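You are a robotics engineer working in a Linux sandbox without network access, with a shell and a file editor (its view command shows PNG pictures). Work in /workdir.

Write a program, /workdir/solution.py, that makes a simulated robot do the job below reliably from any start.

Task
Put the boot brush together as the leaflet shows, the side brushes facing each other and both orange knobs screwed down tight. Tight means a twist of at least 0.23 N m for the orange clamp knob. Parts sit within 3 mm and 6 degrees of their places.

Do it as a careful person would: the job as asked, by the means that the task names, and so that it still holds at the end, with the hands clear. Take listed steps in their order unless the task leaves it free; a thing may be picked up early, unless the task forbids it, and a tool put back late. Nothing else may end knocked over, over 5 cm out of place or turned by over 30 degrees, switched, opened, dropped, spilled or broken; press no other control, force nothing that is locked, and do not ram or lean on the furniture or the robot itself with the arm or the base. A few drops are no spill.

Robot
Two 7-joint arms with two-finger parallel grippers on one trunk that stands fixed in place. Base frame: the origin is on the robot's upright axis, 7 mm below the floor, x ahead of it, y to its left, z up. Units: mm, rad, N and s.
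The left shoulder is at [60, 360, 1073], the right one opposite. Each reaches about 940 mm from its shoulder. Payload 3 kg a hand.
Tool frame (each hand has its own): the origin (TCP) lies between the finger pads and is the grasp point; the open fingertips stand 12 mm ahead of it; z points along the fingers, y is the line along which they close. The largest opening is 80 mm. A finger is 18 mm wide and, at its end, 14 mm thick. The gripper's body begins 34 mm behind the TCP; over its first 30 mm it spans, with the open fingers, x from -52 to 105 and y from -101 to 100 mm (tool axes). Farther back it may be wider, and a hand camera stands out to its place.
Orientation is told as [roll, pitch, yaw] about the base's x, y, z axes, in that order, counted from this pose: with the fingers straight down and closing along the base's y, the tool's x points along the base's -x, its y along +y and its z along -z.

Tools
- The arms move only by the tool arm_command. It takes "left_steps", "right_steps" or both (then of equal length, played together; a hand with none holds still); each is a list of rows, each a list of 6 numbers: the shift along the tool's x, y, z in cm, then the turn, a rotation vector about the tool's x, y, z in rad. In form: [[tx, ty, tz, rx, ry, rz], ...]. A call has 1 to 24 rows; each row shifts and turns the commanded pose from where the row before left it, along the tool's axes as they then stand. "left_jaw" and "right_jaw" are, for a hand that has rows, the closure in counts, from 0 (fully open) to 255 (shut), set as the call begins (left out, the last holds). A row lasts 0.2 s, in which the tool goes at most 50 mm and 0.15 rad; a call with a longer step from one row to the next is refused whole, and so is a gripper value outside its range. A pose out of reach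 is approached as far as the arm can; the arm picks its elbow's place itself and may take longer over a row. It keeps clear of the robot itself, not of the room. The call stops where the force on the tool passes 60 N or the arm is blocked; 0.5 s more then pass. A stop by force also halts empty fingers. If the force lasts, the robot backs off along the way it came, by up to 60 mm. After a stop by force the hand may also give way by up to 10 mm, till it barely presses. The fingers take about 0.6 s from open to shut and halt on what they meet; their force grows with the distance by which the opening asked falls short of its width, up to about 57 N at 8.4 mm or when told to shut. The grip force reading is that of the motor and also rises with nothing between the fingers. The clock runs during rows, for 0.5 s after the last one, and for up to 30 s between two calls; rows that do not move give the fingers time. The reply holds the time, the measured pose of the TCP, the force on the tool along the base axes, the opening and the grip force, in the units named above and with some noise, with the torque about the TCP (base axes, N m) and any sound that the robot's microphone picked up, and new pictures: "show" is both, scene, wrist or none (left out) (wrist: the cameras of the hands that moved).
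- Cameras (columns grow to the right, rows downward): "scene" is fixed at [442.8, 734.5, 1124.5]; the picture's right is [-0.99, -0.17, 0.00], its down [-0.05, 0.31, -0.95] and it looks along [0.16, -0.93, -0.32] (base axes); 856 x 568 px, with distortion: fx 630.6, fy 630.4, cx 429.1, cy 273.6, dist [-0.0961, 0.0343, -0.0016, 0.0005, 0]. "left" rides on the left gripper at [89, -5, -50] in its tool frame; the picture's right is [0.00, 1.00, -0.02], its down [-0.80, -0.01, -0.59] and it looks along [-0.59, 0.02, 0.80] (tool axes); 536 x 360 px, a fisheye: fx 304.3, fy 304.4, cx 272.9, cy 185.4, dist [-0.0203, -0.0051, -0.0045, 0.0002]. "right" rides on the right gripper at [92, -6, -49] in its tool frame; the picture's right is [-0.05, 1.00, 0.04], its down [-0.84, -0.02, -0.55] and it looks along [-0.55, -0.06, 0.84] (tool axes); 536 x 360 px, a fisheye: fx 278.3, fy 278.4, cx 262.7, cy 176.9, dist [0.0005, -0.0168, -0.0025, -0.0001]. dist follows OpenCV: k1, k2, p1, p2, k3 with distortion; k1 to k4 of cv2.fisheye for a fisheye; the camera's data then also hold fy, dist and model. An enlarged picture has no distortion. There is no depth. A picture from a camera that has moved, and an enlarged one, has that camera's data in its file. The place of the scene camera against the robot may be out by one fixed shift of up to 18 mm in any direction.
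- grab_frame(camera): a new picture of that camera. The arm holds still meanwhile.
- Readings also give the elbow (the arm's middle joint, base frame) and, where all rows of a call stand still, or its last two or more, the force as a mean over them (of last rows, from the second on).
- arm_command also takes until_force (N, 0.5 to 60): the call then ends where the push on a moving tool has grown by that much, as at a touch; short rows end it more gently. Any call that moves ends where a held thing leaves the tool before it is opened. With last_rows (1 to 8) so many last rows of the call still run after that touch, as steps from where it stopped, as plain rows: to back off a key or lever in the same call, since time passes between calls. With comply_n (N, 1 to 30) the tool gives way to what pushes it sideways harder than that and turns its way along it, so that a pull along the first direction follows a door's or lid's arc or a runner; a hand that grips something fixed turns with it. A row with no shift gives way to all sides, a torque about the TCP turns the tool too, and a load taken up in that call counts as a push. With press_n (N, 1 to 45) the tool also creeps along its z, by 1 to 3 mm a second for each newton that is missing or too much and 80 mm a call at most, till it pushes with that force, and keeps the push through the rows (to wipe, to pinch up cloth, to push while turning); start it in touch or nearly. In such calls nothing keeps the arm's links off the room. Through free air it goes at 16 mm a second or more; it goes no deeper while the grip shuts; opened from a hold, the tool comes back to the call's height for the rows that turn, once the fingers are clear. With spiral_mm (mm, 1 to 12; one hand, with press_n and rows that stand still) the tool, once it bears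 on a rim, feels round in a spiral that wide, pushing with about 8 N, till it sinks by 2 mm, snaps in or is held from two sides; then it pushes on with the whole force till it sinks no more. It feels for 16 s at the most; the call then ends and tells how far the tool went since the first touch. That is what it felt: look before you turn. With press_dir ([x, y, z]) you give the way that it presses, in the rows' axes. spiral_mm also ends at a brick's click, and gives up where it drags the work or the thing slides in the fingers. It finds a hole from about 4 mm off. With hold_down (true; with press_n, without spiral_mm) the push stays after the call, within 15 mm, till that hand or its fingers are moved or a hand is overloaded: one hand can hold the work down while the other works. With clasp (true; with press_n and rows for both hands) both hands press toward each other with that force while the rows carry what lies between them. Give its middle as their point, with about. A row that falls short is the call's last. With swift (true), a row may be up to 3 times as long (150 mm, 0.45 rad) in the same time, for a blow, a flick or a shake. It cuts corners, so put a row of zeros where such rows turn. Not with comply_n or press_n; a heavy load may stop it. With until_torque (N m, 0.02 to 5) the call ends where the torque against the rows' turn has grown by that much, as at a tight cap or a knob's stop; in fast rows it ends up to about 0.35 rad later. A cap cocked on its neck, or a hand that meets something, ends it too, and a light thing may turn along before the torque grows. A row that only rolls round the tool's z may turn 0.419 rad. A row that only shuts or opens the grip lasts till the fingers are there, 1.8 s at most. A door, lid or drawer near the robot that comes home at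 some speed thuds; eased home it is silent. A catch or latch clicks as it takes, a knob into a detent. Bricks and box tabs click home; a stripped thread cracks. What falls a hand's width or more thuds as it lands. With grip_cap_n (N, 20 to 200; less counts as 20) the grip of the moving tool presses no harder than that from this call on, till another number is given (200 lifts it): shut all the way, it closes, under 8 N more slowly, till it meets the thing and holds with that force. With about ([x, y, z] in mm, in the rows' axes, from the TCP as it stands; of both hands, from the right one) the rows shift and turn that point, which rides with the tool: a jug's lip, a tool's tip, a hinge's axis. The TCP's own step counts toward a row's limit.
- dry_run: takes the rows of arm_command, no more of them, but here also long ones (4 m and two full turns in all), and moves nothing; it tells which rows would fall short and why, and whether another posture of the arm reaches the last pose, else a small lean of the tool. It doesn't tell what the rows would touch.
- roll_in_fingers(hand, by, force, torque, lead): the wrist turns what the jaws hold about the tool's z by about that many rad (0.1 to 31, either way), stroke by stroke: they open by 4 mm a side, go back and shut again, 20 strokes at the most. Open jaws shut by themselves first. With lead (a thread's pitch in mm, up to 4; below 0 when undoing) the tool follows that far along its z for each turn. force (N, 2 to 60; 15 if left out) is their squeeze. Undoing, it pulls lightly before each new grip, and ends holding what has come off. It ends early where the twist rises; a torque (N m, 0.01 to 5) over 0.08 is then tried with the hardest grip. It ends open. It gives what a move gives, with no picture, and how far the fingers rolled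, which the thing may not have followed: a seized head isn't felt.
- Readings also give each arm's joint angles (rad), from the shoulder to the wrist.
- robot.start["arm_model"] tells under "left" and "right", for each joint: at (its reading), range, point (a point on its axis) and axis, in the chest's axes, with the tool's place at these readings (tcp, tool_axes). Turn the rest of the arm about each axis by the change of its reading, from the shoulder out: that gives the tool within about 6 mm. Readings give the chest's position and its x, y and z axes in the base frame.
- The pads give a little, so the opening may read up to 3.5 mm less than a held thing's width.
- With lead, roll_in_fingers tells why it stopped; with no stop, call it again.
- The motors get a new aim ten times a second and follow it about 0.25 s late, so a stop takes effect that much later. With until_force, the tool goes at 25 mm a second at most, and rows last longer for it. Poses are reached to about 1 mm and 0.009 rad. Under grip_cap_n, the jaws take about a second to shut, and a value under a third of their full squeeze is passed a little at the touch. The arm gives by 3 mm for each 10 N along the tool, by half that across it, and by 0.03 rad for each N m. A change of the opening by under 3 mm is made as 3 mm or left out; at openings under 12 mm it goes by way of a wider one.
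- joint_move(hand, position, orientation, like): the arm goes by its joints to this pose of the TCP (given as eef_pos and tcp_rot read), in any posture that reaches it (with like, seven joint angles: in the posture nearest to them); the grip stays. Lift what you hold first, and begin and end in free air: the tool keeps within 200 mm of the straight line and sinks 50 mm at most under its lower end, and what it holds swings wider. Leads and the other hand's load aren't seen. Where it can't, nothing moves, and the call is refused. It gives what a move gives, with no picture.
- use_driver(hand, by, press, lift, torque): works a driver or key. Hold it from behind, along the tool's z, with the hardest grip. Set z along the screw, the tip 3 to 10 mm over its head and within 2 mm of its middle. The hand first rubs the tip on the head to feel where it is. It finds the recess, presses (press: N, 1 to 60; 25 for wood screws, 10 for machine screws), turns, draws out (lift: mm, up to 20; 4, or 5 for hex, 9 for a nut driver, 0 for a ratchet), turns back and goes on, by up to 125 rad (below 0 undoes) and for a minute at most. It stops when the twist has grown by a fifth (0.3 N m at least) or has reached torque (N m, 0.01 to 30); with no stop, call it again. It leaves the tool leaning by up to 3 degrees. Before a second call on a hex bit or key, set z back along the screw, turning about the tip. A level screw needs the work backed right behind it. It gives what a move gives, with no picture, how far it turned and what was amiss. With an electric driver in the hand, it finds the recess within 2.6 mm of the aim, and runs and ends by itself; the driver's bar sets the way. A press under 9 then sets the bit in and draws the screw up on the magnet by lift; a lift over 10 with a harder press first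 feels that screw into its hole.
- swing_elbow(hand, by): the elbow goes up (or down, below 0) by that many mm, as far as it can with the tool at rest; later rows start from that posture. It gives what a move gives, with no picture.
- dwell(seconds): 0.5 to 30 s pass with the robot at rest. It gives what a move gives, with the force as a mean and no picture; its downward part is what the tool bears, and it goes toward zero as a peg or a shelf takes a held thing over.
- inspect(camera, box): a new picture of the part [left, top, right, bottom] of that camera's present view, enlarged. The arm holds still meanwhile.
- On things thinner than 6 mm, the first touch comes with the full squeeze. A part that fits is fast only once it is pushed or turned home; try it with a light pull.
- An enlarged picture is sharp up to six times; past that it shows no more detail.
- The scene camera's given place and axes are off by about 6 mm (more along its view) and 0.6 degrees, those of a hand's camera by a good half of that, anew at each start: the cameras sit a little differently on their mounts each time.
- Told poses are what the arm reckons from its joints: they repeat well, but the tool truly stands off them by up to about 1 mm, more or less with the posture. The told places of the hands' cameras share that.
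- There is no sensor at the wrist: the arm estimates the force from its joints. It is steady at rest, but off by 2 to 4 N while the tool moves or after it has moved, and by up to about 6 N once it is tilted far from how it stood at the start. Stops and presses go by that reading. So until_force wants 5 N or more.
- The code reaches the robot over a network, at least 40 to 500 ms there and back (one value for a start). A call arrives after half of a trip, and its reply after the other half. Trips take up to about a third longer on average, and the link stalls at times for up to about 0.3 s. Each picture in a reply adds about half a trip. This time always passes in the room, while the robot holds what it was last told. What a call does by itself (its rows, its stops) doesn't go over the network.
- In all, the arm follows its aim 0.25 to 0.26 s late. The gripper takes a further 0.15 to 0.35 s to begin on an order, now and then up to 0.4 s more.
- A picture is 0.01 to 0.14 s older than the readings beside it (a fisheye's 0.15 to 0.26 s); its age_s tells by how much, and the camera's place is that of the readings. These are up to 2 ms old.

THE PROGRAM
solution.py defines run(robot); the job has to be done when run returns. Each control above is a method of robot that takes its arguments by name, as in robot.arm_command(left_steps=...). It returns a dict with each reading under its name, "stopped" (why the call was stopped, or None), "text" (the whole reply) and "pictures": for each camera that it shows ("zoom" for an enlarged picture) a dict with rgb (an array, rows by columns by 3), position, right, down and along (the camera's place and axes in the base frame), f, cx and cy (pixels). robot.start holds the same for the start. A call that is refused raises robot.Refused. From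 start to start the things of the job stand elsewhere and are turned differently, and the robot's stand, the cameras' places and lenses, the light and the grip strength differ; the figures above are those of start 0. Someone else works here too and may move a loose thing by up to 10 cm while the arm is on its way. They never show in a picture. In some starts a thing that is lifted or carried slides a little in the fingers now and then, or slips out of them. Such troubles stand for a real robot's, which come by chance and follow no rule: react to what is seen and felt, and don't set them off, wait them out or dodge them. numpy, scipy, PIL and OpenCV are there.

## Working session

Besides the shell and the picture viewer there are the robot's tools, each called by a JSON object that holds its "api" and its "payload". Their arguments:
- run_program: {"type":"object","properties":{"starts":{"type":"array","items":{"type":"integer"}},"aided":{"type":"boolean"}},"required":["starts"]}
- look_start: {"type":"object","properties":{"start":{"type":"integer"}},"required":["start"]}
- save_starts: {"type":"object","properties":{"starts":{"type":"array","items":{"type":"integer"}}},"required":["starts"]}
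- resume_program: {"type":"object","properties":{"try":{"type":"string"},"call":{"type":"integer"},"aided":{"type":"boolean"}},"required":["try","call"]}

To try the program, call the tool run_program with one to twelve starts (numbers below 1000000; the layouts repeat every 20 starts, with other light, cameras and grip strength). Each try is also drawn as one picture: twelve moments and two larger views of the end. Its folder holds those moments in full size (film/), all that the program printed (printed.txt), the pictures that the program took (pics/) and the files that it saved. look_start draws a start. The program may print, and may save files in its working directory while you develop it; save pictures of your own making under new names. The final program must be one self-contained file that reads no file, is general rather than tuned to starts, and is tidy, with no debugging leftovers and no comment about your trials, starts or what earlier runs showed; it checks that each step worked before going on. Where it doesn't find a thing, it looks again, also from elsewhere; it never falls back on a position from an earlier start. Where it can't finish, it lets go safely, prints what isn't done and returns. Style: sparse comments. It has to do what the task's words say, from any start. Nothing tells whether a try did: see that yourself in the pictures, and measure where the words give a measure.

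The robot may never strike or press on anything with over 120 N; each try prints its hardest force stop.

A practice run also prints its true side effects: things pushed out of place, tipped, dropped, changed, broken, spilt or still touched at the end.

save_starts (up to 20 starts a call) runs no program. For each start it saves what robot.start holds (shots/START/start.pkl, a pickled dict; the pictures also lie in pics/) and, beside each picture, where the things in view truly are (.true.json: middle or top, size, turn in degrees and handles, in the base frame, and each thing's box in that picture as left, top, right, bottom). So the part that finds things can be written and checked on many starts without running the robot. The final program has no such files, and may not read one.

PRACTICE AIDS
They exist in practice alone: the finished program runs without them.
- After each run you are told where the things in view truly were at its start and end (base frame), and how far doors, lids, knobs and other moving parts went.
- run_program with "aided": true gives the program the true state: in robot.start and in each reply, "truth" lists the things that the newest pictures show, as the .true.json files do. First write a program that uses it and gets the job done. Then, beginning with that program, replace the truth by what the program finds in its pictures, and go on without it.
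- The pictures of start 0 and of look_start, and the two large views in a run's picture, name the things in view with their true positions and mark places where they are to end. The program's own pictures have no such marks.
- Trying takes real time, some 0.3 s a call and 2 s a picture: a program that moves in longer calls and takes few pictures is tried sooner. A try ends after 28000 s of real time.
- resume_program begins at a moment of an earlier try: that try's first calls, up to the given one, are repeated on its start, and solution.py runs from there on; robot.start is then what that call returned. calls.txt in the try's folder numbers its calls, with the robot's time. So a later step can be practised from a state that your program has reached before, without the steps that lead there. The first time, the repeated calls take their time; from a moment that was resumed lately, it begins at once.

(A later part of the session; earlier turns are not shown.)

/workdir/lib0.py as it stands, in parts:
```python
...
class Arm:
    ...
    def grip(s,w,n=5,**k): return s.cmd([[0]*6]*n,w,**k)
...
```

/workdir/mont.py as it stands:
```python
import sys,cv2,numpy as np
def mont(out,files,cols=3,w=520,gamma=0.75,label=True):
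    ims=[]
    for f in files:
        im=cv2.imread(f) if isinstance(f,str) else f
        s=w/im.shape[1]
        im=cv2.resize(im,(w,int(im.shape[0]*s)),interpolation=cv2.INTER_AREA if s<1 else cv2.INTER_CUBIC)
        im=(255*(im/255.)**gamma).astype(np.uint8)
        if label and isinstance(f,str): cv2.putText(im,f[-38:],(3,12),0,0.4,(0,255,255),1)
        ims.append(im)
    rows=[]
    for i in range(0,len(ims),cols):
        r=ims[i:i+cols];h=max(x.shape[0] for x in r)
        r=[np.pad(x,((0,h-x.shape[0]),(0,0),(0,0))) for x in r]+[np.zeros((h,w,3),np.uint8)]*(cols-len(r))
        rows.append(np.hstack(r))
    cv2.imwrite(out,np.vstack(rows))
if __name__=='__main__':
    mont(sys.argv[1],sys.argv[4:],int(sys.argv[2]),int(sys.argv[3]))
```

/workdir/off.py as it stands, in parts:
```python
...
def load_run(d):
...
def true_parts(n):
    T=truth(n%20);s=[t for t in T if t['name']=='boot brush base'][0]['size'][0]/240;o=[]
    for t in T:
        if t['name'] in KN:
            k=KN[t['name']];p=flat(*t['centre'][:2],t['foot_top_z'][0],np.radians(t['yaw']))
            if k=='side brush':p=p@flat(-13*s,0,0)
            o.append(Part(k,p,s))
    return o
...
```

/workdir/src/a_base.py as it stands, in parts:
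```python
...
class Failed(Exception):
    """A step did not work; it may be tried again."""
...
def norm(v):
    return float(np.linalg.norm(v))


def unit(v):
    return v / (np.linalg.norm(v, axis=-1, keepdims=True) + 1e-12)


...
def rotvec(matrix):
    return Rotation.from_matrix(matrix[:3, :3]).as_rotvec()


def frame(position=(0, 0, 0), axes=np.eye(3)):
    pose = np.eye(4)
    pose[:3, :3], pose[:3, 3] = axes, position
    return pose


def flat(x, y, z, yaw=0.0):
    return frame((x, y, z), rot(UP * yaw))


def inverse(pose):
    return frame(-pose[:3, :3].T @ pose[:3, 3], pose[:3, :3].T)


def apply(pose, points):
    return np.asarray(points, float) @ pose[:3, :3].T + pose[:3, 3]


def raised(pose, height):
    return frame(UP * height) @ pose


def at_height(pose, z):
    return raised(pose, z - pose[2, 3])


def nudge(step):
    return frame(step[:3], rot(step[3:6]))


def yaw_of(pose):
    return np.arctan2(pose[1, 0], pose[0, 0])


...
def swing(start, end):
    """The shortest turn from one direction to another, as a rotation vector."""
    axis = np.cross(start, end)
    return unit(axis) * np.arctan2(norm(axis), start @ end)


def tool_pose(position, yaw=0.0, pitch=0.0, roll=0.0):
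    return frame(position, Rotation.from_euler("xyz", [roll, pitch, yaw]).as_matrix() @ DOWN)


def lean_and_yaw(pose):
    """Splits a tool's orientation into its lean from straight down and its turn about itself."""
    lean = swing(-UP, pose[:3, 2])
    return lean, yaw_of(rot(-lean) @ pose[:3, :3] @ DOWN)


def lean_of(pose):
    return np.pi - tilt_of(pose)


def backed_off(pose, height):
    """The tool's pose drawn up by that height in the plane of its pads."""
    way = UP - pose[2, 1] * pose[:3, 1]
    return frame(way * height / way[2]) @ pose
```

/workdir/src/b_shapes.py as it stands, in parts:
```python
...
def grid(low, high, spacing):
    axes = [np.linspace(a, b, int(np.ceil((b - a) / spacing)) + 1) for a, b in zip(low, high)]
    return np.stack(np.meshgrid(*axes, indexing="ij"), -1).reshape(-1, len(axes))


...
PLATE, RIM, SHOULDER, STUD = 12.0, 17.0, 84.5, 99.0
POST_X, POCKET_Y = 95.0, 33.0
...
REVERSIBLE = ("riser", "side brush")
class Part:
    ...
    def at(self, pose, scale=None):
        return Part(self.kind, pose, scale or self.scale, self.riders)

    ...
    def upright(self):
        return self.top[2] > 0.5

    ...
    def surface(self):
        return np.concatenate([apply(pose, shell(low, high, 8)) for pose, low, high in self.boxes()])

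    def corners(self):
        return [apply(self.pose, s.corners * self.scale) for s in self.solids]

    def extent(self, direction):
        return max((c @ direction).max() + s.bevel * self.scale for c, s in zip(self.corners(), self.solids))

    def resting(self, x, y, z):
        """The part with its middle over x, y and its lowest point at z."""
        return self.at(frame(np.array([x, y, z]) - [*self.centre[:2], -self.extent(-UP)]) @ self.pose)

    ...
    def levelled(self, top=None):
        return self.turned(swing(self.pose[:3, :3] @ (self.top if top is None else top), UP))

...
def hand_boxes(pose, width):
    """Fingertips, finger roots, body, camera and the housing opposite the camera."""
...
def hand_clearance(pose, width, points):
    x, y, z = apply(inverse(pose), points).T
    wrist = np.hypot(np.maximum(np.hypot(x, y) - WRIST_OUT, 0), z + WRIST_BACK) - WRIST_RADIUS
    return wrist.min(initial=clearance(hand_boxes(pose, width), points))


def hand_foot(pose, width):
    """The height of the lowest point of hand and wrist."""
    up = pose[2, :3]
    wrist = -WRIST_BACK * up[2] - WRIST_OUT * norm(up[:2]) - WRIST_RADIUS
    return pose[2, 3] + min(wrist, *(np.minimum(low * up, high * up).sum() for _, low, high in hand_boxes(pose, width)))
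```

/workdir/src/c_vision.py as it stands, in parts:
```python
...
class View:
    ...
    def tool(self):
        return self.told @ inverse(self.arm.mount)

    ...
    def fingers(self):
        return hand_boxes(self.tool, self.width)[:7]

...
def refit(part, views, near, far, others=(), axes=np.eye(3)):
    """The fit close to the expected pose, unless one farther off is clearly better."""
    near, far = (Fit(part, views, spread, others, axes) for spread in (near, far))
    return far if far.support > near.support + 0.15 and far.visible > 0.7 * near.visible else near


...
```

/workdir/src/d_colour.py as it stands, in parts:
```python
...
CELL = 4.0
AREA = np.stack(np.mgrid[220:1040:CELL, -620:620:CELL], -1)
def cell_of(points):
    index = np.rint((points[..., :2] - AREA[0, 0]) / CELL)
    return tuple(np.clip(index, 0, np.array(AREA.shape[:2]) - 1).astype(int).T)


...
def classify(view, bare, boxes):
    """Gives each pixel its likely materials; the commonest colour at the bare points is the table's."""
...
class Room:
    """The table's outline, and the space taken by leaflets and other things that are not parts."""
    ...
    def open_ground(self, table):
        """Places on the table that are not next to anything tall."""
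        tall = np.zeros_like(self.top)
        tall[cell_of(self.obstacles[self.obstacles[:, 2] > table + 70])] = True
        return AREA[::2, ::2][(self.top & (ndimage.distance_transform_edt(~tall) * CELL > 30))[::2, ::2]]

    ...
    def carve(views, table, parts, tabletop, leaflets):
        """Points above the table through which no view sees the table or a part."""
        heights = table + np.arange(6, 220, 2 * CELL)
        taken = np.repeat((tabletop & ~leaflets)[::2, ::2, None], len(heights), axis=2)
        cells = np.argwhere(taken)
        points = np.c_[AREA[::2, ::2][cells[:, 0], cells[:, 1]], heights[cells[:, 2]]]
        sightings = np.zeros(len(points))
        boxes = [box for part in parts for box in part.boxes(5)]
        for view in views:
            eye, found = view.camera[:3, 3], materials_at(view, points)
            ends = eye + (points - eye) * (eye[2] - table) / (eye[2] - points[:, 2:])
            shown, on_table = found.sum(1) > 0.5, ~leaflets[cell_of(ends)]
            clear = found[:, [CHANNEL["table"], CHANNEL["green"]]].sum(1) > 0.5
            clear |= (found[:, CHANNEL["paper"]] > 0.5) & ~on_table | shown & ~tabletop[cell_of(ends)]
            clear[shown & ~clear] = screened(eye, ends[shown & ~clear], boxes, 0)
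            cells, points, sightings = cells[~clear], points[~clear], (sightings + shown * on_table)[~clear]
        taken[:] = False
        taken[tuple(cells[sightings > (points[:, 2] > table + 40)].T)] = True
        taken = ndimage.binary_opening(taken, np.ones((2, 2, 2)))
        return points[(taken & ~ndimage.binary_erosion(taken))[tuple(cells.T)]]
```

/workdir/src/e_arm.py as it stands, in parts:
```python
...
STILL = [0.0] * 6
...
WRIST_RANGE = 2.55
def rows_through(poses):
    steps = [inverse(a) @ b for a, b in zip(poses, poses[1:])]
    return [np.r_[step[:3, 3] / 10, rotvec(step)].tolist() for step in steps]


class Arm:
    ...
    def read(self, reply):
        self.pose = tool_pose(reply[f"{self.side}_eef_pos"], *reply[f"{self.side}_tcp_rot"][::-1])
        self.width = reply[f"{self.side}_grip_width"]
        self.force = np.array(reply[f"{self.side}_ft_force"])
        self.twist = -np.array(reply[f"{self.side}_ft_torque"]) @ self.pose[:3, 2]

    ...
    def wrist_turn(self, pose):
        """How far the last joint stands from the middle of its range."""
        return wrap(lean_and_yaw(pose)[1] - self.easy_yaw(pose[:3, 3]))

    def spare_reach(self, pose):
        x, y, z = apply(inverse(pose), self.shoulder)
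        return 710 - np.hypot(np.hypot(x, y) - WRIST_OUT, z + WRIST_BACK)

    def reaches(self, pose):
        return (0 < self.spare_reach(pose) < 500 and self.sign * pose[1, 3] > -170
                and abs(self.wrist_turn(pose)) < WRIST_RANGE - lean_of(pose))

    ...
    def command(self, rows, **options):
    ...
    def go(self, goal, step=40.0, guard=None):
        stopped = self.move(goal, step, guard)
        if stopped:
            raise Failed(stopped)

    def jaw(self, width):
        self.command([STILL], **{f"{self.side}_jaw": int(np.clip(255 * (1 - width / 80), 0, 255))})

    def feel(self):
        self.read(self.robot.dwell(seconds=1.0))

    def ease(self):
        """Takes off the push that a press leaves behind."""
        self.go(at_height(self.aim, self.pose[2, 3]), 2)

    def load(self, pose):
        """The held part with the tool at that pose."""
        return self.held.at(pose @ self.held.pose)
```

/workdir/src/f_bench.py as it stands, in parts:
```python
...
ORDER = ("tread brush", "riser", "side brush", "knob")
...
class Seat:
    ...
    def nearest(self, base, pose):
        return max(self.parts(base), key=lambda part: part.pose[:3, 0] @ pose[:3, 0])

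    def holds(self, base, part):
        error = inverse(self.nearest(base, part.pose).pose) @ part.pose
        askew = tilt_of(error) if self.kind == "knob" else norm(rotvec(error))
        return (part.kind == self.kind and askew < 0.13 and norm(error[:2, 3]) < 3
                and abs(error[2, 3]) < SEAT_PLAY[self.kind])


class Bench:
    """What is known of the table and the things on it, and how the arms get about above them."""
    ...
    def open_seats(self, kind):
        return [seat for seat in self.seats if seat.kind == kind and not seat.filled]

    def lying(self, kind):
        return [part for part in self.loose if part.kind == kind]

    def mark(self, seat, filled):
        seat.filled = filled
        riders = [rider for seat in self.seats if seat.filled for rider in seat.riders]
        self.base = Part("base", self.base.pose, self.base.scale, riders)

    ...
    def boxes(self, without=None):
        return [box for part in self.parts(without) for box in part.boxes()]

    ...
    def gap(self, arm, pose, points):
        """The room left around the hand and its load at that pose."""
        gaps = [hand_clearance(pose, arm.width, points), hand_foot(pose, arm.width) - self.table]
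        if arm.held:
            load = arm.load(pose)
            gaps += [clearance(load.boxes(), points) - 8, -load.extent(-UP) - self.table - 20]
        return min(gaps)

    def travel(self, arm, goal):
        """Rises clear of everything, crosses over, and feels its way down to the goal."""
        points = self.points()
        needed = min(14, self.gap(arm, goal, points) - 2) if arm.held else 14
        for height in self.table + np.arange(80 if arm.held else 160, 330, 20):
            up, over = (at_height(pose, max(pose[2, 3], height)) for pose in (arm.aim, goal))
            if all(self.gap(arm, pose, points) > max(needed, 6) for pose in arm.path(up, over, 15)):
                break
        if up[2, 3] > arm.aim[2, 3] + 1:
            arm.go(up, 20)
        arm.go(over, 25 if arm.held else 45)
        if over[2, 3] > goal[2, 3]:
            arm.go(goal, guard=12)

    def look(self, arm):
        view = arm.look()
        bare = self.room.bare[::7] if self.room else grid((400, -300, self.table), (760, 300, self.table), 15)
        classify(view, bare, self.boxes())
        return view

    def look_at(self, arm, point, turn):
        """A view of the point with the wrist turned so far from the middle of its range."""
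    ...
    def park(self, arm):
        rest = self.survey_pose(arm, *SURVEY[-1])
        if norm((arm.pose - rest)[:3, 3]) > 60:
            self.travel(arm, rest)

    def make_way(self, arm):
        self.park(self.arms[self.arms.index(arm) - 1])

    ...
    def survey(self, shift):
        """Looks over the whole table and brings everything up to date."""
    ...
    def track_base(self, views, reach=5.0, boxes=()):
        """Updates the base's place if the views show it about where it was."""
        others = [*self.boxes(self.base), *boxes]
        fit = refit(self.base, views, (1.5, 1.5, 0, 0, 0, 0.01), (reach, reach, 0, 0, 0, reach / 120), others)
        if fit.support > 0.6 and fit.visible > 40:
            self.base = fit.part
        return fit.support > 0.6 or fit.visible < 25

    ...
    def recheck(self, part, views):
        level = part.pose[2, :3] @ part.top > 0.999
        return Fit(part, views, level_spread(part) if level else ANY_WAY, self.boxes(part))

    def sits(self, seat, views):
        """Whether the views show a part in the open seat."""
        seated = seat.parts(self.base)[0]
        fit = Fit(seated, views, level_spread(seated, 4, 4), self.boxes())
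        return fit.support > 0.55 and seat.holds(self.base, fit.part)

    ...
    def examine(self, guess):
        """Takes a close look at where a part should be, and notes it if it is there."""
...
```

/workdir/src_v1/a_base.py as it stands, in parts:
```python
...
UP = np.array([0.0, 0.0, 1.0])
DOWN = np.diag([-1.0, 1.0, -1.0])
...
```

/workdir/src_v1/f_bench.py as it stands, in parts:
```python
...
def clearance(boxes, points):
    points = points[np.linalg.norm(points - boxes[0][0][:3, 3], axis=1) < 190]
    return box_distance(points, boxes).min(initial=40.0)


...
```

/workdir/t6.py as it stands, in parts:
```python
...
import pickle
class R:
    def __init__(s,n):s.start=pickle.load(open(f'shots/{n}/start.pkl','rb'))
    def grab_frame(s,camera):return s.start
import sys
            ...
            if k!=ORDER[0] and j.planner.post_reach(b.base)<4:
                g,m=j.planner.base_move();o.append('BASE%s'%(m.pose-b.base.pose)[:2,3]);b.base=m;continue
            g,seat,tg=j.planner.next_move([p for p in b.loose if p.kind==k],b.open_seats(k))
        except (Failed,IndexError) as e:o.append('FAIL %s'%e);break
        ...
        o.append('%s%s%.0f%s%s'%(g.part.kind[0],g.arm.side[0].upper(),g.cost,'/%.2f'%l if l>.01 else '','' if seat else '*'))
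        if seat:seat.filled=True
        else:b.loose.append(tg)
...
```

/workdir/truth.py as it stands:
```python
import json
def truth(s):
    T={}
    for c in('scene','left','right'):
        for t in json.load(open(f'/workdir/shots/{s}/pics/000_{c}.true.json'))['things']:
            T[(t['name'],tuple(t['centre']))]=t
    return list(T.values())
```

```bash
cd /workdir; python3 - <<'EOF'
p='/workdir/src/f_bench.py';s=open(p).read()
s=s.replace("        needed = min(14, self.gap(arm, goal, points) - 2) if arm.held else 14\n","").replace("> max(needed, 6) for","> 14 for")
open(p,'w').write(s)
EOF
cat > src/g_plan.py <<'EOF'
# ---------------------------------------------------------------- choosing grasps

# How far under its top an upright part is gripped, and the height of its foot when it first meets its seat.
GRIP_DEPTH = {"tread brush": 18.5, "riser": 6.0, "side brush": 12.0, "knob": 1.0}
ENTRY = {"tread brush": RIM, "riser": STUD, "side brush": STUD, "knob": STUD}
PALM = 31.0


class Grasp:
    """With a roll the hand comes in slanted, and the part lines up with the pads as they close."""

    def __init__(self, arm, part, pose, width, roll=0.0, cost=0.0):
        self.arm, self.part, self.width, self.cost = arm, part, width, cost
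        self.grip = inverse(pose) @ part.pose
        self.pose = pose @ nudge([0, 0, 0, roll, 0, 0])
        self.opening = min(80.0, width + 7 + 50 * abs(roll))

    @property
    def square(self):
        return self.grip[2, 2] < -0.995

    def holding(self, part):
        """The tool's pose when the part is there."""
        return part.pose @ inverse(self.grip)


class Move:
    """A grasp and where it puts the part: into a seat, or on the table, maybe to tip over with that face on top."""

    def __init__(self, grasp, target, seat=None, face=None):
        self.grasp, self.target, self.seat, self.face = grasp, target, seat, face


def lowest_on(seated, grip, table):
    """The tool's pose when it has put the part into its seat as far as the posts let it."""
    pose = seated.pose @ inverse(grip)
    if seated.kind == "riser":
        return at_height(pose, max(pose[2, 3], table + STUD * seated.scale - PALM + 25 * norm(pose[:2, 2])))
    return pose


class Planner:
    def __init__(self, bench):
        self.bench, self.mishaps = bench, []

    def grasps(self, part, plain=False):
        """Ways to take the part that are in reach and touch nothing else, best first."""
        points, own = self.bench.points(part), part.surface()
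        points = points[np.linalg.norm(points - part.centre, axis=1) < 340]
        top = part.pose[:3, :3] @ part.top
        depth = (GRIP_DEPTH[part.kind] if part.upright else 10) * part.scale
        centre = part.centre + top * (part.extent(top) - part.centre @ top - depth)
        pitches = (0, 0.25, -0.25, 0.5, -0.5) + (() if part.upright else (0.7, -0.7, 0.85, -0.85))
        found = []
        for across in part.faces[np.abs(part.faces @ part.top) < 0.1] @ part.pose[:3, :3].T:
            along = np.cross(top, across)
            length, width = (part.extent(way) + part.extent(-way) for way in (along, across))
            shifts = [s for s in (0, 15, -15, 30, -30, 45, -45) if abs(s) < max(1, length / 2 - 15)]
            variants = list(itertools.product(shifts, pitches, (0, 0.15, -0.15))) if width < 70 else []
            for shift, pitch, roll in variants[:1] if plain else variants:
                pose = frame(centre, np.c_[along, across, -top]) @ nudge([shift, 0, 0, 0, pitch, 0])
                trial = Grasp(None, part, pose, width, roll)
                lift = max(0, self.bench.table + 2.5 - hand_foot(trial.pose, trial.opening + 12))
                cost = 0.2 * abs(shift) - 0.08 * shift + 16 * abs(pitch) + 60 * abs(roll)
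                ways = [Grasp(arm, part, raised(pose, lift), width, roll, cost) for arm in self.bench.arms]
                found += [g for g in ways if lift < depth + 5 and g.arm.reaches(g.pose) and self.rate(g, points)
                          and clearance(hand_boxes(pose, width)[6:], own) > 2]
        return sorted(found, key=lambda grasp: grasp.cost)

    def rate(self, grasp, points):
        """Adds what speaks against the grasp to its cost, and tells whether there is room for it."""
        arm, pose = grasp.arm, grasp.pose
        room = hand_clearance(pose, grasp.opening, points)
        grasp.opening = min(80.0, grasp.opening + np.clip(room, 0, 12))
        way = inverse(arm.pose) @ pose
        grasp.cost += (max(0, 12 - room) + 0.2 * max(0, 15 - arm.spare_reach(pose)) - arm.sign * pose[1, 3] / 100
                       + min(3, norm((pose - arm.pose)[:2, 3]) / 20) + norm(rotvec(way)))
        grasp.cost += 8 * sum(arm is old.arm and norm((pose - old.pose) * [60, 60, 60, 1]) < 14 for old in self.mishaps)
        return room > 1

    def direct(self, grasps, seats):
        """The best grasp from which the part can go straight into one of the seats."""
        best, least, base = None, np.inf, self.bench.base
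        for grasp in grasps:
            if not grasp.square or grasp.cost >= least:
                continue
            points = self.bench.points(grasp.part)
            for seat in [seat for seat in seats if seat.holds(base, grasp.part)] or seats:
                for seated in seat.parts(base):
                    pose = lowest_on(seated, grasp.grip, self.bench.table)
                    if not grasp.arm.reaches(pose):
                        continue
                    room = hand_clearance(pose, grasp.width + 5, points)
                    cost = grasp.cost + max(0, 3 - room) + 0.2 * max(0, 25 - grasp.arm.spare_reach(pose))
                    if seat.kind == "knob":
                        cost += WRIST_RANGE - grasp.arm.wrist_turn(pose)
                    if room > -1 and cost < least:
                        best, least = Move(grasp, seated, seat), cost
        return best

    def free_places(self, part, turns, margin=24):
        """Bare places on the table for the part, nearest first."""
        inner = ndimage.binary_erosion(self.bench.room.top, iterations=int(margin / CELL) - 2)
        points = self.bench.points()
        turned = [part.turned(UP * turn) for turn in turns]
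        spots = grid((400, -360), (760, 360), 24)
        for spot in spots[np.argsort(np.linalg.norm(spots - part.centre[:2], axis=1))]:
            for moved in (way.resting(*spot, self.bench.table) for way in turned):
                if inner[cell_of(np.concatenate(moved.corners()))].all() and clearance(moved.boxes(), points) > margin:
                    yield moved

    def can_set_down(self, grasp, moved):
        pose, width = grasp.holding(moved), grasp.width + 16
        return (grasp.arm.reaches(pose) and hand_foot(pose, width) > self.bench.table + 1
                and hand_clearance(pose, width, self.bench.points(grasp.part)) > 8)

    def relay(self, part, grasps, seats):
        """A move to a place on the table from where the part can go on to a seat."""
        chosen = [g for arm in self.bench.arms for g in [g for g in grasps if g.arm is arm][:4]]
        for moved in self.free_places(part.levelled(), np.array([0, 1, -1, 2, -2, 4]) * np.pi / 4) if chosen else ():
            grasp = min((g for g in chosen if self.can_set_down(g, moved)), key=lambda g: g.cost, default=None)
            if grasp and (not seats or self.direct(self.grasps(moved, plain=True), seats)):
                return Move(grasp, moved)
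        return None

    def tipping(self, grasp, face):
        """The part turned as far toward having that face on top as the hand can follow it, and what that costs."""
        part, table = grasp.part, self.bench.table
        level, back = part.levelled(face), unit(swing(UP, part.pose[:3, :3] @ face))
        ways = []
        for short in np.arange(0, 1.05, 0.06):
            tipped = level.turned(back * short).resting(*part.centre[:2], table)
            drop = max(0, table + 2.5 - hand_foot(grasp.holding(tipped), grasp.width + 16))
            if drop < 12 and lean_of(grasp.holding(tipped)) < 0.9:
                ways.append((grasp.cost + 100 * short + 1.5 * drop, tipped, drop))
        return min(ways, key=lambda way: way[0], default=None)

    def turn_over(self, part, grasps):
        """A move that lets the part go on an edge, so that it tips a quarter turn nearer to upright."""
        faces = part.faces[np.abs(part.faces @ part.top) < 0.1]
        worth = np.abs(faces[:, 2]) if part.kind in REVERSIBLE else faces[:, 2]
        ways = [(self.tipping(grasp, face), grasp, face) for grasp in grasps[:150]
                for face in faces[worth > worth.max() - 0.1]]
        for (_, tipped, drop), grasp, face in sorted((w for w in ways if w[0]), key=lambda way: way[0][0])[:12]:
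            for moved in self.free_places(tipped, np.array([0, 1, -1, 2, -2, 3, -3, 4]) * np.pi / 4, 40):
                if self.can_set_down(grasp, raised(moved, drop)):
                    return Move(grasp, raised(moved, drop), face=face)
        return None

    def next_move(self, parts, seats):
        """Serves the seats, beginning with any part that lies on the base, and clears away neighbours if need be."""
        parts = [part for part in parts if clearance(self.bench.base.boxes(), part.surface()) < 2] or parts
        grasps = {part: self.grasps(part) for part in parts}
        easy = [grasp for ways in grasps.values() for grasp in ways if grasp.cost < ways[0].cost + 8]
        move = self.direct(sorted(easy, key=lambda grasp: grasp.cost), seats)
        for part, ways in grasps.items():
            if part.upright:
                move = move or self.relay(part, ways, seats) or self.direct(ways, seats)
        for part, ways in grasps.items():
            if not part.upright:
                move = move or self.turn_over(part, ways)
        for part in parts:
            for other in sorted(self.bench.loose, key=lambda p: norm(p.centre - part.centre))[1:4]:
                if clearance(part.boxes(), other.surface()) < 22:
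                    move = move or self.relay(other, self.grasps(other), [])
        if not move:
            raise Failed(f"no way to take the {parts[0].kind}")
        return move

    def post_reach(self, base):
        """Spare reach of the better arm at the worse post."""
        tips = apply(base.pose, np.array([[POST_X, 0, STUD], [-POST_X, 0, STUD]]) * base.scale)
        return min(max(arm.spare_reach(tool_pose(tip)) for arm in self.bench.arms if arm.sign * tip[1] > -150)
                   for tip in tips)

    def base_move(self):
        """A grasp on a post and the shortest slide of the base that brings both posts within reach."""
        base = self.bench.base
        points, moves = self.bench.points(base), []
        for shift in sorted(grid((-44, -44, 0), (44, 44, 0), 4), key=norm):
            moved = base.at(frame(shift) @ base.pose)
            if norm(shift) < 45 and self.post_reach(moved) > 4 and clearance(moved.boxes(), points) > 4:
                moves.append(moved)
        if not moves:
            raise Failed("a post is out of reach")
        moved = max(moves, key=lambda move: min(self.post_reach(move), 14))
        for x, quarter, arm in itertools.product((POST_X, -POST_X), (0, 2, 1, 3), self.bench.arms):
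            pose = base.pose @ tool_pose(np.array([x, 0, SHOULDER - 10]) * base.scale, quarter * np.pi / 2)
            grasp = Grasp(arm, base, pose, 13 * base.scale)
            if arm.reaches(pose) and self.rate(grasp, points) and self.can_set_down(grasp, moved):
                return Move(grasp, moved)
        raise Failed("a post is out of reach")


EOF
cat > src/h_job.py <<'EOF'
# ---------------------------------------------------------------- screwing a knob down

THREAD_PITCH = 1.25
KNOB_GRIP = 18.5
WRIST_GIVE = 0.03


class Screw:
    """Turns a knob down its stud stroke by stroke; the knob is in the fingers to begin with."""

    def __init__(self, arm, seat_height):
        self.arm, self.seat_height, self.width = arm, seat_height, arm.width
        self.axis = arm.held.pose @ frame(axes=DOWN)
        self.height = (arm.pose @ self.axis)[2, 3]
        arm.held = None

    def turn(self, angle, step, **options):
        """Turns about the knob's axis, the tightening way; gives how far it got and whether it was stopped."""
        arm, count = self.arm, int(np.ceil(abs(angle) / step))
        poses = [self.axis @ flat(0, 0, 0, a) @ inverse(self.axis) for a in np.linspace(0, angle, count + 1)]
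        before = arm.wrist_turn(arm.pose)
        stopped = arm.command(np.round(rows_through(poses), 6).tolist(), **options)
        return before - arm.wrist_turn(arm.pose), stopped

    def stroke(self, angle, step, press):
        """Tells whether the knob grew stiff on the way."""
        angle = min(angle, 23.9 * step, self.arm.wrist_turn(self.arm.pose) + WRIST_RANGE)
        turned, stiff = self.turn(angle, step, press_n=press, press_dir=self.axis[:3, 2].tolist(), until_torque=0.33)
        self.height -= turned * THREAD_PITCH / (2 * np.pi)
        return stiff

    def regrip(self):
        """Lets go of the knob, winds the wrist back by whole flats and takes it again."""
        arm = self.arm
        arm.ease()
        arm.jaw(self.width + 14)
        knob = arm.aim @ self.axis
        arm.go(tool_pose((*knob[:2, 3], max(self.height, self.seat_height) + KNOB_GRIP), lean_and_yaw(arm.aim)[1]), 3)
        self.axis = np.eye(4)
        flats = int((WRIST_RANGE - arm.wrist_turn(arm.pose)) / (np.pi / 4))
        if flats:
            self.turn(-flats * np.pi / 4, 0.4)
        arm.jaw(0)
        if abs(arm.width - self.width) > 3.5:
            raise Failed("the knob came off its stud")

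    def tighten(self):
        """Turns on in small steps, pressing the base down; the wrist's give backs the noisy torque reading."""
        self.arm.command([STILL] * 2, press_n=28)
        lag, twists, tight = -0.003, [], False
        while len(twists) < 8 and not tight:
            lag += 0.1 - self.turn(0.1, 0.05, press_n=28)[0]
            twists.append(0.6 * lag / WRIST_GIVE + 0.4 * self.arm.twist)
            tight = sum(twists[-2:]) / 2 > 0.5 or sum(twists[-4:]) / 4 > 0.36
            if len(twists) > 3 and np.mean(twists[-3:]) < 0.15:
                break
        self.arm.ease()
        return tight

    def run(self):
        stiff = self.stroke(np.pi, 0.14, 6)
        for _ in range(80):
            left = self.height - self.seat_height
            if left < -5:
                break
            if stiff or self.arm.wrist_turn(self.arm.pose) < 0.5 - WRIST_RANGE:
                self.regrip()
            if stiff and self.tighten():
                return
            stiff = self.stroke(2 * np.pi, 0.4, 8) if left > 3 else self.stroke(1.2, 0.12, 20)
        raise Failed("the knob did not get tight")


# ---------------------------------------------------------------- the job

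class Job:
    def __init__(self, robot):
        self.bench = Bench(robot)
        self.planner = Planner(self.bench)
        self.grasp, self.setbacks = None, (Failed, robot.Refused)

    def undone(self):
        return [seat.kind for kind in ORDER for seat in self.bench.open_seats(kind)]

    def work(self):
        surveyed, setbacks = False, 0
        for _ in range(70):
            try:
                if not surveyed:
                    self.let_go()
                    self.bench.survey(np.random.default_rng(setbacks).uniform(-40, 20, 2) * (setbacks > 0))
                    surveyed = True
                if not self.undone():
                    return
                self.step(self.undone()[0])
            except self.setbacks as setback:
                print(f"Looking again: {setback}")
                self.planner.mishaps += [self.grasp] if self.grasp else []
                self.grasp, surveyed, setbacks = None, False, setbacks + 1
                if setbacks > SETBACKS:
                    return

    def step(self, kind):
        bench = self.bench
        if kind == "riser" and self.planner.post_reach(bench.base) < 4:
            self.slide_base(self.planner.base_move())
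            return
        move = self.approach(kind)
        bench.loose.remove(move.grasp.part)
        self.take(move.grasp)
        if move.seat:
            self.fit(move)
        elif move.face is None:
            self.lay(move.grasp.arm, move.target)
        else:
            self.tip_over(move)

    def plan(self, kind, parts=()):
        parts = [part for part in parts if part.kind == kind] or self.bench.lying(kind)
        if not parts:
            raise Failed(f"no {kind} in sight")
        return self.planner.next_move(parts, self.bench.open_seats(kind))

    def approach(self, kind):
        """Hovers over the next part to take, and plans again from a close look at it."""
        bench, move = self.bench, self.plan(kind)
        for _ in range(4):
            grasp, arm, part = move.grasp, move.grasp.arm, move.grasp.part
            self.grasp = grasp
            bench.make_way(arm)
            arm.jaw(grasp.opening)
            bench.travel(arm, backed_off(grasp.pose, max(45, bench.table + 80 - grasp.pose[2, 3])))
            fit = bench.recheck(part, [arm.look()])
            if fit.support < 0.6 and fit.visible:
                bench.loose.remove(part)
                raise Failed(f"the {part.kind} is not where it was")
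            part.pose = fit.part.pose
            move = self.plan(kind, [part])
            way = inverse(grasp.pose) @ move.grasp.pose
            if move.grasp.arm is arm and move.grasp.part is part and norm(way[:3, 3]) < 20 and norm(rotvec(way)) < 0.5:
                return move
        raise Failed(f"no steady view of the {kind}")

    def take(self, grasp):
        self.grasp, arm = grasp, grasp.arm
        arm.jaw(grasp.opening)
        arm.go(backed_off(grasp.pose, arm.aim[2, 3] - grasp.pose[2, 3]), guard=12)
        arm.go(grasp.pose, guard=10)
        short = (inverse(arm.pose) @ grasp.pose)[:3, 3] * [1, 0, 1]
        arm.jaw(0)
        if not 0.78 * grasp.width < arm.width < grasp.width + 3:
            raise Failed(f"the fingers did not close on the {grasp.part.kind}")
        arm.held = grasp.part.at(frame(short) @ grasp.grip)

    def release(self, arm):
        """Opens as far as there is room and backs away upward."""
        room = clearance(hand_boxes(arm.pose, arm.width + 5)[:6], self.bench.points())
        arm.held = None
        arm.jaw(arm.width + 5 + np.clip(2 * room - 2, 0, 11))
        arm.go(backed_off(arm.aim, 30), 8)
        arm.go(at_height(arm.aim, max(arm.aim[2, 3], self.bench.table + 160)), 25)

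    def lower(self, arm, target):
        """Brings the held part down on the table."""
        goal = target.pose @ inverse(arm.held.pose)
        self.bench.travel(arm, raised(goal, 40))
        if not arm.move(raised(goal, 15), guard=8):
            arm.move(raised(goal, -1.5), 1.5, guard=6)
        if arm.pose[2, 3] > goal[2, 3] + 20:
            raise Failed("something is in the way on the table")

    def lay(self, arm, target):
        self.lower(arm, target)
        self.release(arm)
        self.bench.loose.append(target)

    def tip_over(self, move):
        """Opens with the part on its edge and helps it over with the trailing finger."""
        arm, target = move.grasp.arm, move.target
        onward = -unit(target.pose[:3, :3] @ move.face * [1, 1, 0])
        self.lower(arm, target)
        arm.held = None
        arm.jaw(arm.width + 16)
        arm.move(frame(onward * 22 + UP * 4) @ arm.aim, 3, guard=10)
        self.release(arm)
        tipped = target.levelled(move.face).resting(*(target.centre + 8 * onward)[:2], self.bench.table)
        if not self.bench.examine(tipped):
            raise Failed(f"the {target.kind} is not where it was put")

    def slide_base(self, move):
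        bench, grasp, arm = self.bench, move.grasp, move.grasp.arm
        bench.make_way(arm)
        arm.jaw(grasp.opening)
        bench.travel(arm, raised(grasp.pose, 60))
        if not bench.track_base([arm.look()]):
            raise Failed("the base is not where it was")
        grasp.pose = grasp.holding(bench.base)
        self.take(grasp)
        arm.held = None
        arm.go(grasp.holding(move.target), guard=25)
        bench.base = move.target
        arm.jaw(30)
        self.release(arm)
        if not bench.track_base([bench.look_at(arm, bench.base.centre, 0)], 12):
            raise Failed("the base did not follow")

    def let_go(self):
        """Frees the hands, laying down what they hold."""
        for arm in self.bench.arms:
            if arm.held:
                arm.feel()
            if arm.held and arm.width > 8:
                try:
                    self.lay_aside(arm)
                except self.setbacks as setback:
                    print(f"Letting go where it is: {setback}")
            if arm.held or arm.pose[2, 3] < self.bench.table + 150:
                self.release(arm)

    def lay_aside(self, arm):
        part = arm.load(arm.pose)
        grasp = Grasp(arm, part, arm.pose, arm.width)
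        for target in self.planner.free_places(part.levelled(), (0, 0.8, -0.8)):
            if self.planner.can_set_down(grasp, target):
                return self.lay(arm, target)
        raise Failed("no free place on the table")

    def check_hold(self, arm, view):
        """Measures how the part sits in the fingers."""
        part = arm.load(view.tool)
        if arm.width < 8:
            raise Failed(f"the {part.kind} slipped out")
        fit = refit(part, [view], (2, 1, 0, 0, 0, 0), (10, 1, 10, 0, 0.25, 0), axes=view.tool[:3, :3])
        if fit.visible and fit.support < 0.5:
            raise Failed(f"the {part.kind} has shifted in the fingers")
        arm.held = part.at(inverse(view.tool) @ fit.part.pose)
        return fit.part

    def line_up(self, arm, seat, target):
        """Holds the part just over its seat, going by views that show both."""
        bench = self.bench
        foot = bench.table + ENTRY[seat.kind] * target.scale + 18
        bench.travel(arm, at_height(target.pose, foot) @ inverse(arm.held.pose))
        for _ in range(4):
            view = arm.look()
            if not bench.track_base([view], boxes=self.check_hold(arm, view).boxes(2)):
                raise Failed("the base is not where it was")
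            target = seat.nearest(bench.base, target.pose)
            goal = at_height(target.pose, foot) @ inverse(arm.held.pose)
            error = norm((goal - arm.pose)[:2, 3])
            arm.go(goal, guard=12)
            if error < 2:
                break
        return target

    def fit(self, move):
        bench, arm, seat = self.bench, move.grasp.arm, move.seat
        if not seat.holds(bench.base, move.grasp.part):
            self.put_in(arm, seat, move.target)
        if seat.kind == "knob":
            Screw(arm, move.target.pose[2, 3]).run()
        self.release(arm)
        self.check_seat(arm, seat)

    def put_in(self, arm, seat, target):
        for _ in range(3):
            target = self.line_up(arm, seat, target)
            hover = arm.aim[2, 3]
            if self.start_knob(arm, target) if seat.kind == "knob" else self.insert(arm, target):
                return
            arm.go(at_height(arm.aim, hover), 5)
        raise Failed(f"the {seat.kind} did not go into its seat")

    def feel_in(self, arm, radius):
        """Feels round for the opening; tells whether the part caught in it."""
        stopped = arm.command([STILL] * 5, press_n=9, spiral_mm=radius, press_dir=(-arm.aim[2, :3]).tolist())
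        return "sank" in (stopped or "")

    def insert(self, arm, target):
        """Lowers the part till it bears in its seat; a riser goes as far as the hand can follow it."""
        depth = lowest_on(target, arm.held.pose, self.bench.table)[2, 3]
        for radius in (2, 3, 4, None):
            arm.move(at_height(arm.aim, depth - (0 if target.kind == "riser" else 4)), 2, guard=7)
            if arm.pose[2, 3] < depth + (1.8 if target.kind == "tread brush" else 6):
                return True
            if radius:
                self.feel_in(arm, radius)
        return False

    def start_knob(self, arm, target):
        """Sets the knob on its stud; it sinks by a few millimetres when the stud enters it."""
        tip = (at_height(target.pose, self.bench.table + STUD * target.scale) @ inverse(arm.held.pose))[2, 3]
        arm.move(at_height(arm.aim, tip + 5), guard=7)
        caught = False
        for radius in (3, 4, None):
            if not arm.move(at_height(arm.aim, tip - 10), 1, guard=6):
                return False
            if arm.pose[2, 3] < tip - (0.5 if caught else 2.5):
                return True
            caught = radius and self.feel_in(arm, radius)
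        return False

    def check_seat(self, arm, seat):
        bench = self.bench
        views = [arm.look(), bench.look_at(arm, bench.base.centre, np.clip(arm.wrist_turn(arm.pose), -1.5, 1.5))]
        if not bench.track_base(views, 15, seat.parts(bench.base)[0].boxes(4)):
            raise Failed("the base is not where it was")
        if not bench.sits(seat, views):
            raise Failed(f"the {seat.kind} does not sit right")
        bench.mark(seat, True)

    def withdraw(self):
        try:
            self.let_go()
            for arm in self.bench.arms:
                self.bench.park(arm)
        except self.setbacks as setback:
            print(f"The arms are not parked: {setback}")


SETBACKS = 6


def run(robot):
    job = Job(robot)
    job.work()
    job.withdraw()
    if job.undone():
        print("Not fitted: " + ", ".join(job.undone()))
EOF
python3 - <<'EOF'
s=open('/workdir/t6.py').read()
s=s.replace("class R:\n","class R:\n    Refused=Exception\n")
s=s.replace("g,m=j.planner.base_move();","m=j.planner.base_move().target;")
s=s.replace("g,seat,tg=j.planner.next_move([p for p in b.loose if p.kind==k],b.open_seats(k))","m=j.plan(k);g,seat,tg=m.grasp,m.seat,m.target")
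s=s.replace("seat.filled=True","b.mark(seat,True)")
open('/workdir/t6.py','w').write(s)
EOF
nproc; for i in 0 1 2 3; do (OMP_NUM_THREADS=1 python3 t6.py $(seq $((i*5)) $((i*5+4))) > tmp/t6_$i.txt 2>&1 &) ; done; sleep 100; cat tmp/t6_?.txt
```

```text
2
0 tR5 tR2 BASE[-36. -16.] rR2 rR2 sR2 sR4 kR3 kL5/0.25* kR5 12s
1 tL1 tR3 rL2 rR2 sR2 sL8/0.25* sL1 kR1 kL8/0.50* kL-0 7s
2 tL1 tR6 rR4 rL5/0.25* rL1 sR3 sR13/0.15 kR1 kL10/0.15 9s
3 tR0 tR3 rR0 rL3 sR-0 sL3 kR1 kL2 5s
4 tL2 tR3 rR0 rL3* rR5 sR1 sR6 kR1 kL5/0.25* kL1 5s
5 tR3 tL10 rL3 rL4 sL2 sR10 kR2 kL4 7s
6 tR4 tL11/0.50* tL3 rR2 rL2 sR3 sR19/0.15 kR1 kR6/0.25* kL5 12s
7 tL4 tR11 rR2 rR3 sR1 sR2 kL12/0.15 kR10/0.50* kR1 6s
8 tR2 tL7 rR1 rL2 sL3 sL5/0.25* sL3 kR2 kL17/0.50* kL12 9s
9 tR1 tL1 rR1 rL2 sR3 sL10/0.50* sL3 kR2 kL3 5s
10 tR1 tL2 rR1 rL9/0.15 sR3 sR19/0.15 kL1 kR1 9s
11 tR0 tL2 rL3 rR3 sL1 sL3 kR1 kL3 4s
12 tR3 tL6/0.25* tL0 rR2 rL3 sR3 sL9/0.50* sL1 kR4 kL13/0.25* kL0 8s
13 tL1 tR3 rR0 rL0 sL2 sR6 kL1 kR1 5s
14 tL1 tR1 rR-1 rL5 sR3 sL3 kR5 kR11/0.50* kL13/0.15 6s
15 tR1 tR5 rR0 rL16/0.50* rR4 sR0 sR8 kR-1 kL7/0.25* kR5 9s
16 tL1 tR2 rR1 rR4 sL1 sR3 kL0 kR14/0.15 4s
17 tL0 tL3 rR1 rL13/0.15 sR10/0.15 sR25/0.15 kR0 kR9 6s
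18 tR7 kL4* FAIL no way to take the tread brush 25s
19 tL-0 tL2 rL0 rL5 sR3 sL13 kL1 kL5 2s
```

```bash
cd /workdir; cat > t11.py <<'EOF'
import sys;sys.argv=['t6','3']
src=open('t6.py').read().split('for n in map')[0];exec(src)
n=18
j=Job(R(n));b=j.bench;P=true_parts(n);b.base=[p for p in P if p.kind=='base'][0];b.loose=[p for p in P if p.kind!='base'];b.table=b.base.pose[2,3]
_,arms,V=load_run(f'runs/009_start{n}');V=V[:6]
for v in V:classify(v,grid((400,-300,b.table),(760,300,b.table),15),())
b.room=Room(V,b.table,P)
for p in P:print(p.kind,np.round(p.centre),round(np.degrees(yaw_of(p.pose))))
m=j.plan('tread brush');b.loose.remove(m.grasp.part);b.mark(m.seat,True)
p=b.lying('tread brush')[0];G=j.planner.grasps(p);print(len(G),[(g.arm.side,round(g.cost),round(lean_of(g.pose),2)) for g in G[:10]])
seat=b.open_seats('tread brush')[0]
for g in G[:6]:
  for s in seat.parts(b.base):
    pose=g.holding(s);print([ (a.reaches(pose),round(a.spare_reach(pose)),round(a.wrist_turn(pose),2)) for a in b.arms],hand_clearance(pose,g.width+5,b.points(p)),hand_clearance(pose,g.width+5,b.room.obstacles))
EOF
python3 t11.py
```

```text
base [672.  -2. 780.] -170
tread brush [509.  89. 750.] -104
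riser [609. 121. 752.] -101
side brush [745. 147. 746.] 72
tread brush [446. -64. 750.] -101
riser [ 611. -250.  752.] -23
side brush [ 662. -154.  746.] 88
knob [512. 200. 739.] -147
knob [ 542. -174.  739.] 173
93 [('left', 6, 0.0), ('left', 7, 0.0), ('left', 9, 0.0), ('left', 9, 0.0), ('right', 10, 0.0), ('left', 10, 0.25), ('right', 10, 0.0), ('left', 10, 0.25), ('right', 11, 0.25), ('left', 11, 0.25)]
[(True, 77, 2.05), (True, 47, -1.63)] -34.89583333333326 -34.89583333333326
[(True, 105, -1.1), (True, 69, 1.54)] -26.30033148506761 -26.30033148506761
[(True, 63, 2.06), (True, 36, -1.64)] -34.89583333333326 -34.89583333333326
[(True, 119, -1.11), (True, 79, 1.56)] -15.45199163434156 -15.45199163434156
[(True, 48, 2.06), (True, 24, -1.65)] -34.89583333333326 -34.89583333333326
[(True, 133, -1.12), (True, 90, 1.57)] -2.920004953623838 -2.920004953623838
[(True, 91, 2.04), (True, 58, -1.61)] -33.53696714914991 -33.53696714914991
[(True, 91, -1.1), (True, 58, 1.53)] -33.53696714914991 -33.53696714914991
[(True, 77, -1.09), (True, 47, 1.51)] -34.89583333333326 -34.89583333333326
[(True, 105, 2.04), (True, 69, -1.6)] -26.30033148506761 -26.30033148506761
[(True, 42, 2.04), (True, 20, -1.61)] -53.40676645804433 -53.40676645804433
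[(True, 131, -1.1), (True, 89, 1.53)] -0.13404736276777385 11.867211126333885
```

```bash
cd /workdir; cat >> t11.py <<'EOF'
O=b.room.obstacles;im=np.zeros((*AREA.shape[:2],3),np.uint8);im[b.room.top]=(60,60,60)
for q in O[np.argsort(O[:,2])]:
    i,k=cell_of(q);h=min(255,int(q[2]-b.table));im[i:i+2,k:k+2]=(255-h,80,h)
for p in P:im[cell_of(p.surface())]=(0,200,0)
im=cv2.resize(im[::-1,::-1],None,fx=2,fy=2,interpolation=0)
mont('tmp/a.png',[im]+[v.rgb.astype(np.uint8)[:,:,::-1] for v in (V[0],V[1],V[3])],2,560)
EOF
python3 t11.py >/dev/null
```

```text
(no output)
```

View /workdir/tmp/a.png

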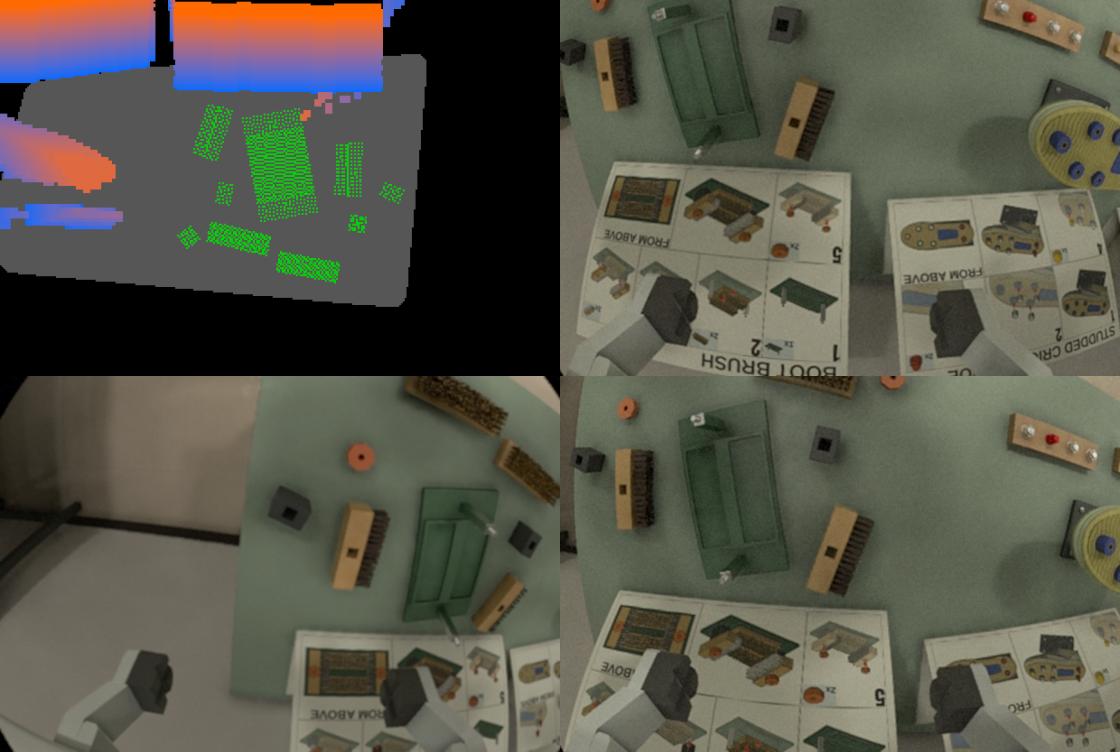

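```bash
cd /workdir; python3 - <<'EOF'
p='/workdir/src/d_colour.py';s=open(p).read()
s=s.replace('''        taken = ndimage.binary_opening(taken, np.ones((2, 2, 2)))
''','''        labels, _ = ndimage.label(ndimage.binary_opening(taken, np.ones((2, 2, 2))))
        taken = np.isin(labels, labels[..., :3]) & (labels > 0)
''').replace('"""Points above the table through which no view sees the table or a part."""','"""Points of what stands on the table, through which no view sees the table or a part."""')
open(p,'w').write(s)
EOF
cat > t12.py <<'EOF'
from off import *
import sys
ims=[]
for d in sys.argv[1:]:
    n,arms,V=load_run(d);V=V[:6];P=true_parts(n);table=[p for p in P if p.kind=='base'][0].pose[2,3]
    for v in V:classify(v,grid((400,-300,table),(760,300,table),15),())
    room=Room(V,table,P);O=room.obstacles;im=np.zeros((*AREA.shape[:2],3),np.uint8);im[room.top]=(50,50,50);im[cell_of(room.open_ground(table))]=120
    for q in O[np.argsort(O[:,2])]:
        i,k=cell_of(q);h=min(255,int(q[2]-table));im[i:i+2,k:k+2]=(255-h,80,h)
    for p in P:im[cell_of(p.surface())]=(0,255,0)
    im=im[::-1,::-1].copy();cv2.putText(im,str(n),(5,200),0,.6,(255,255,255));ims.append(im)
mont('tmp/a.png',ims,4,310,1)
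EOF
python3 t12.py runs/009_start* runs/008_start{0,5} runs/018_start{3,11,13}
```

```text
(no output)
```

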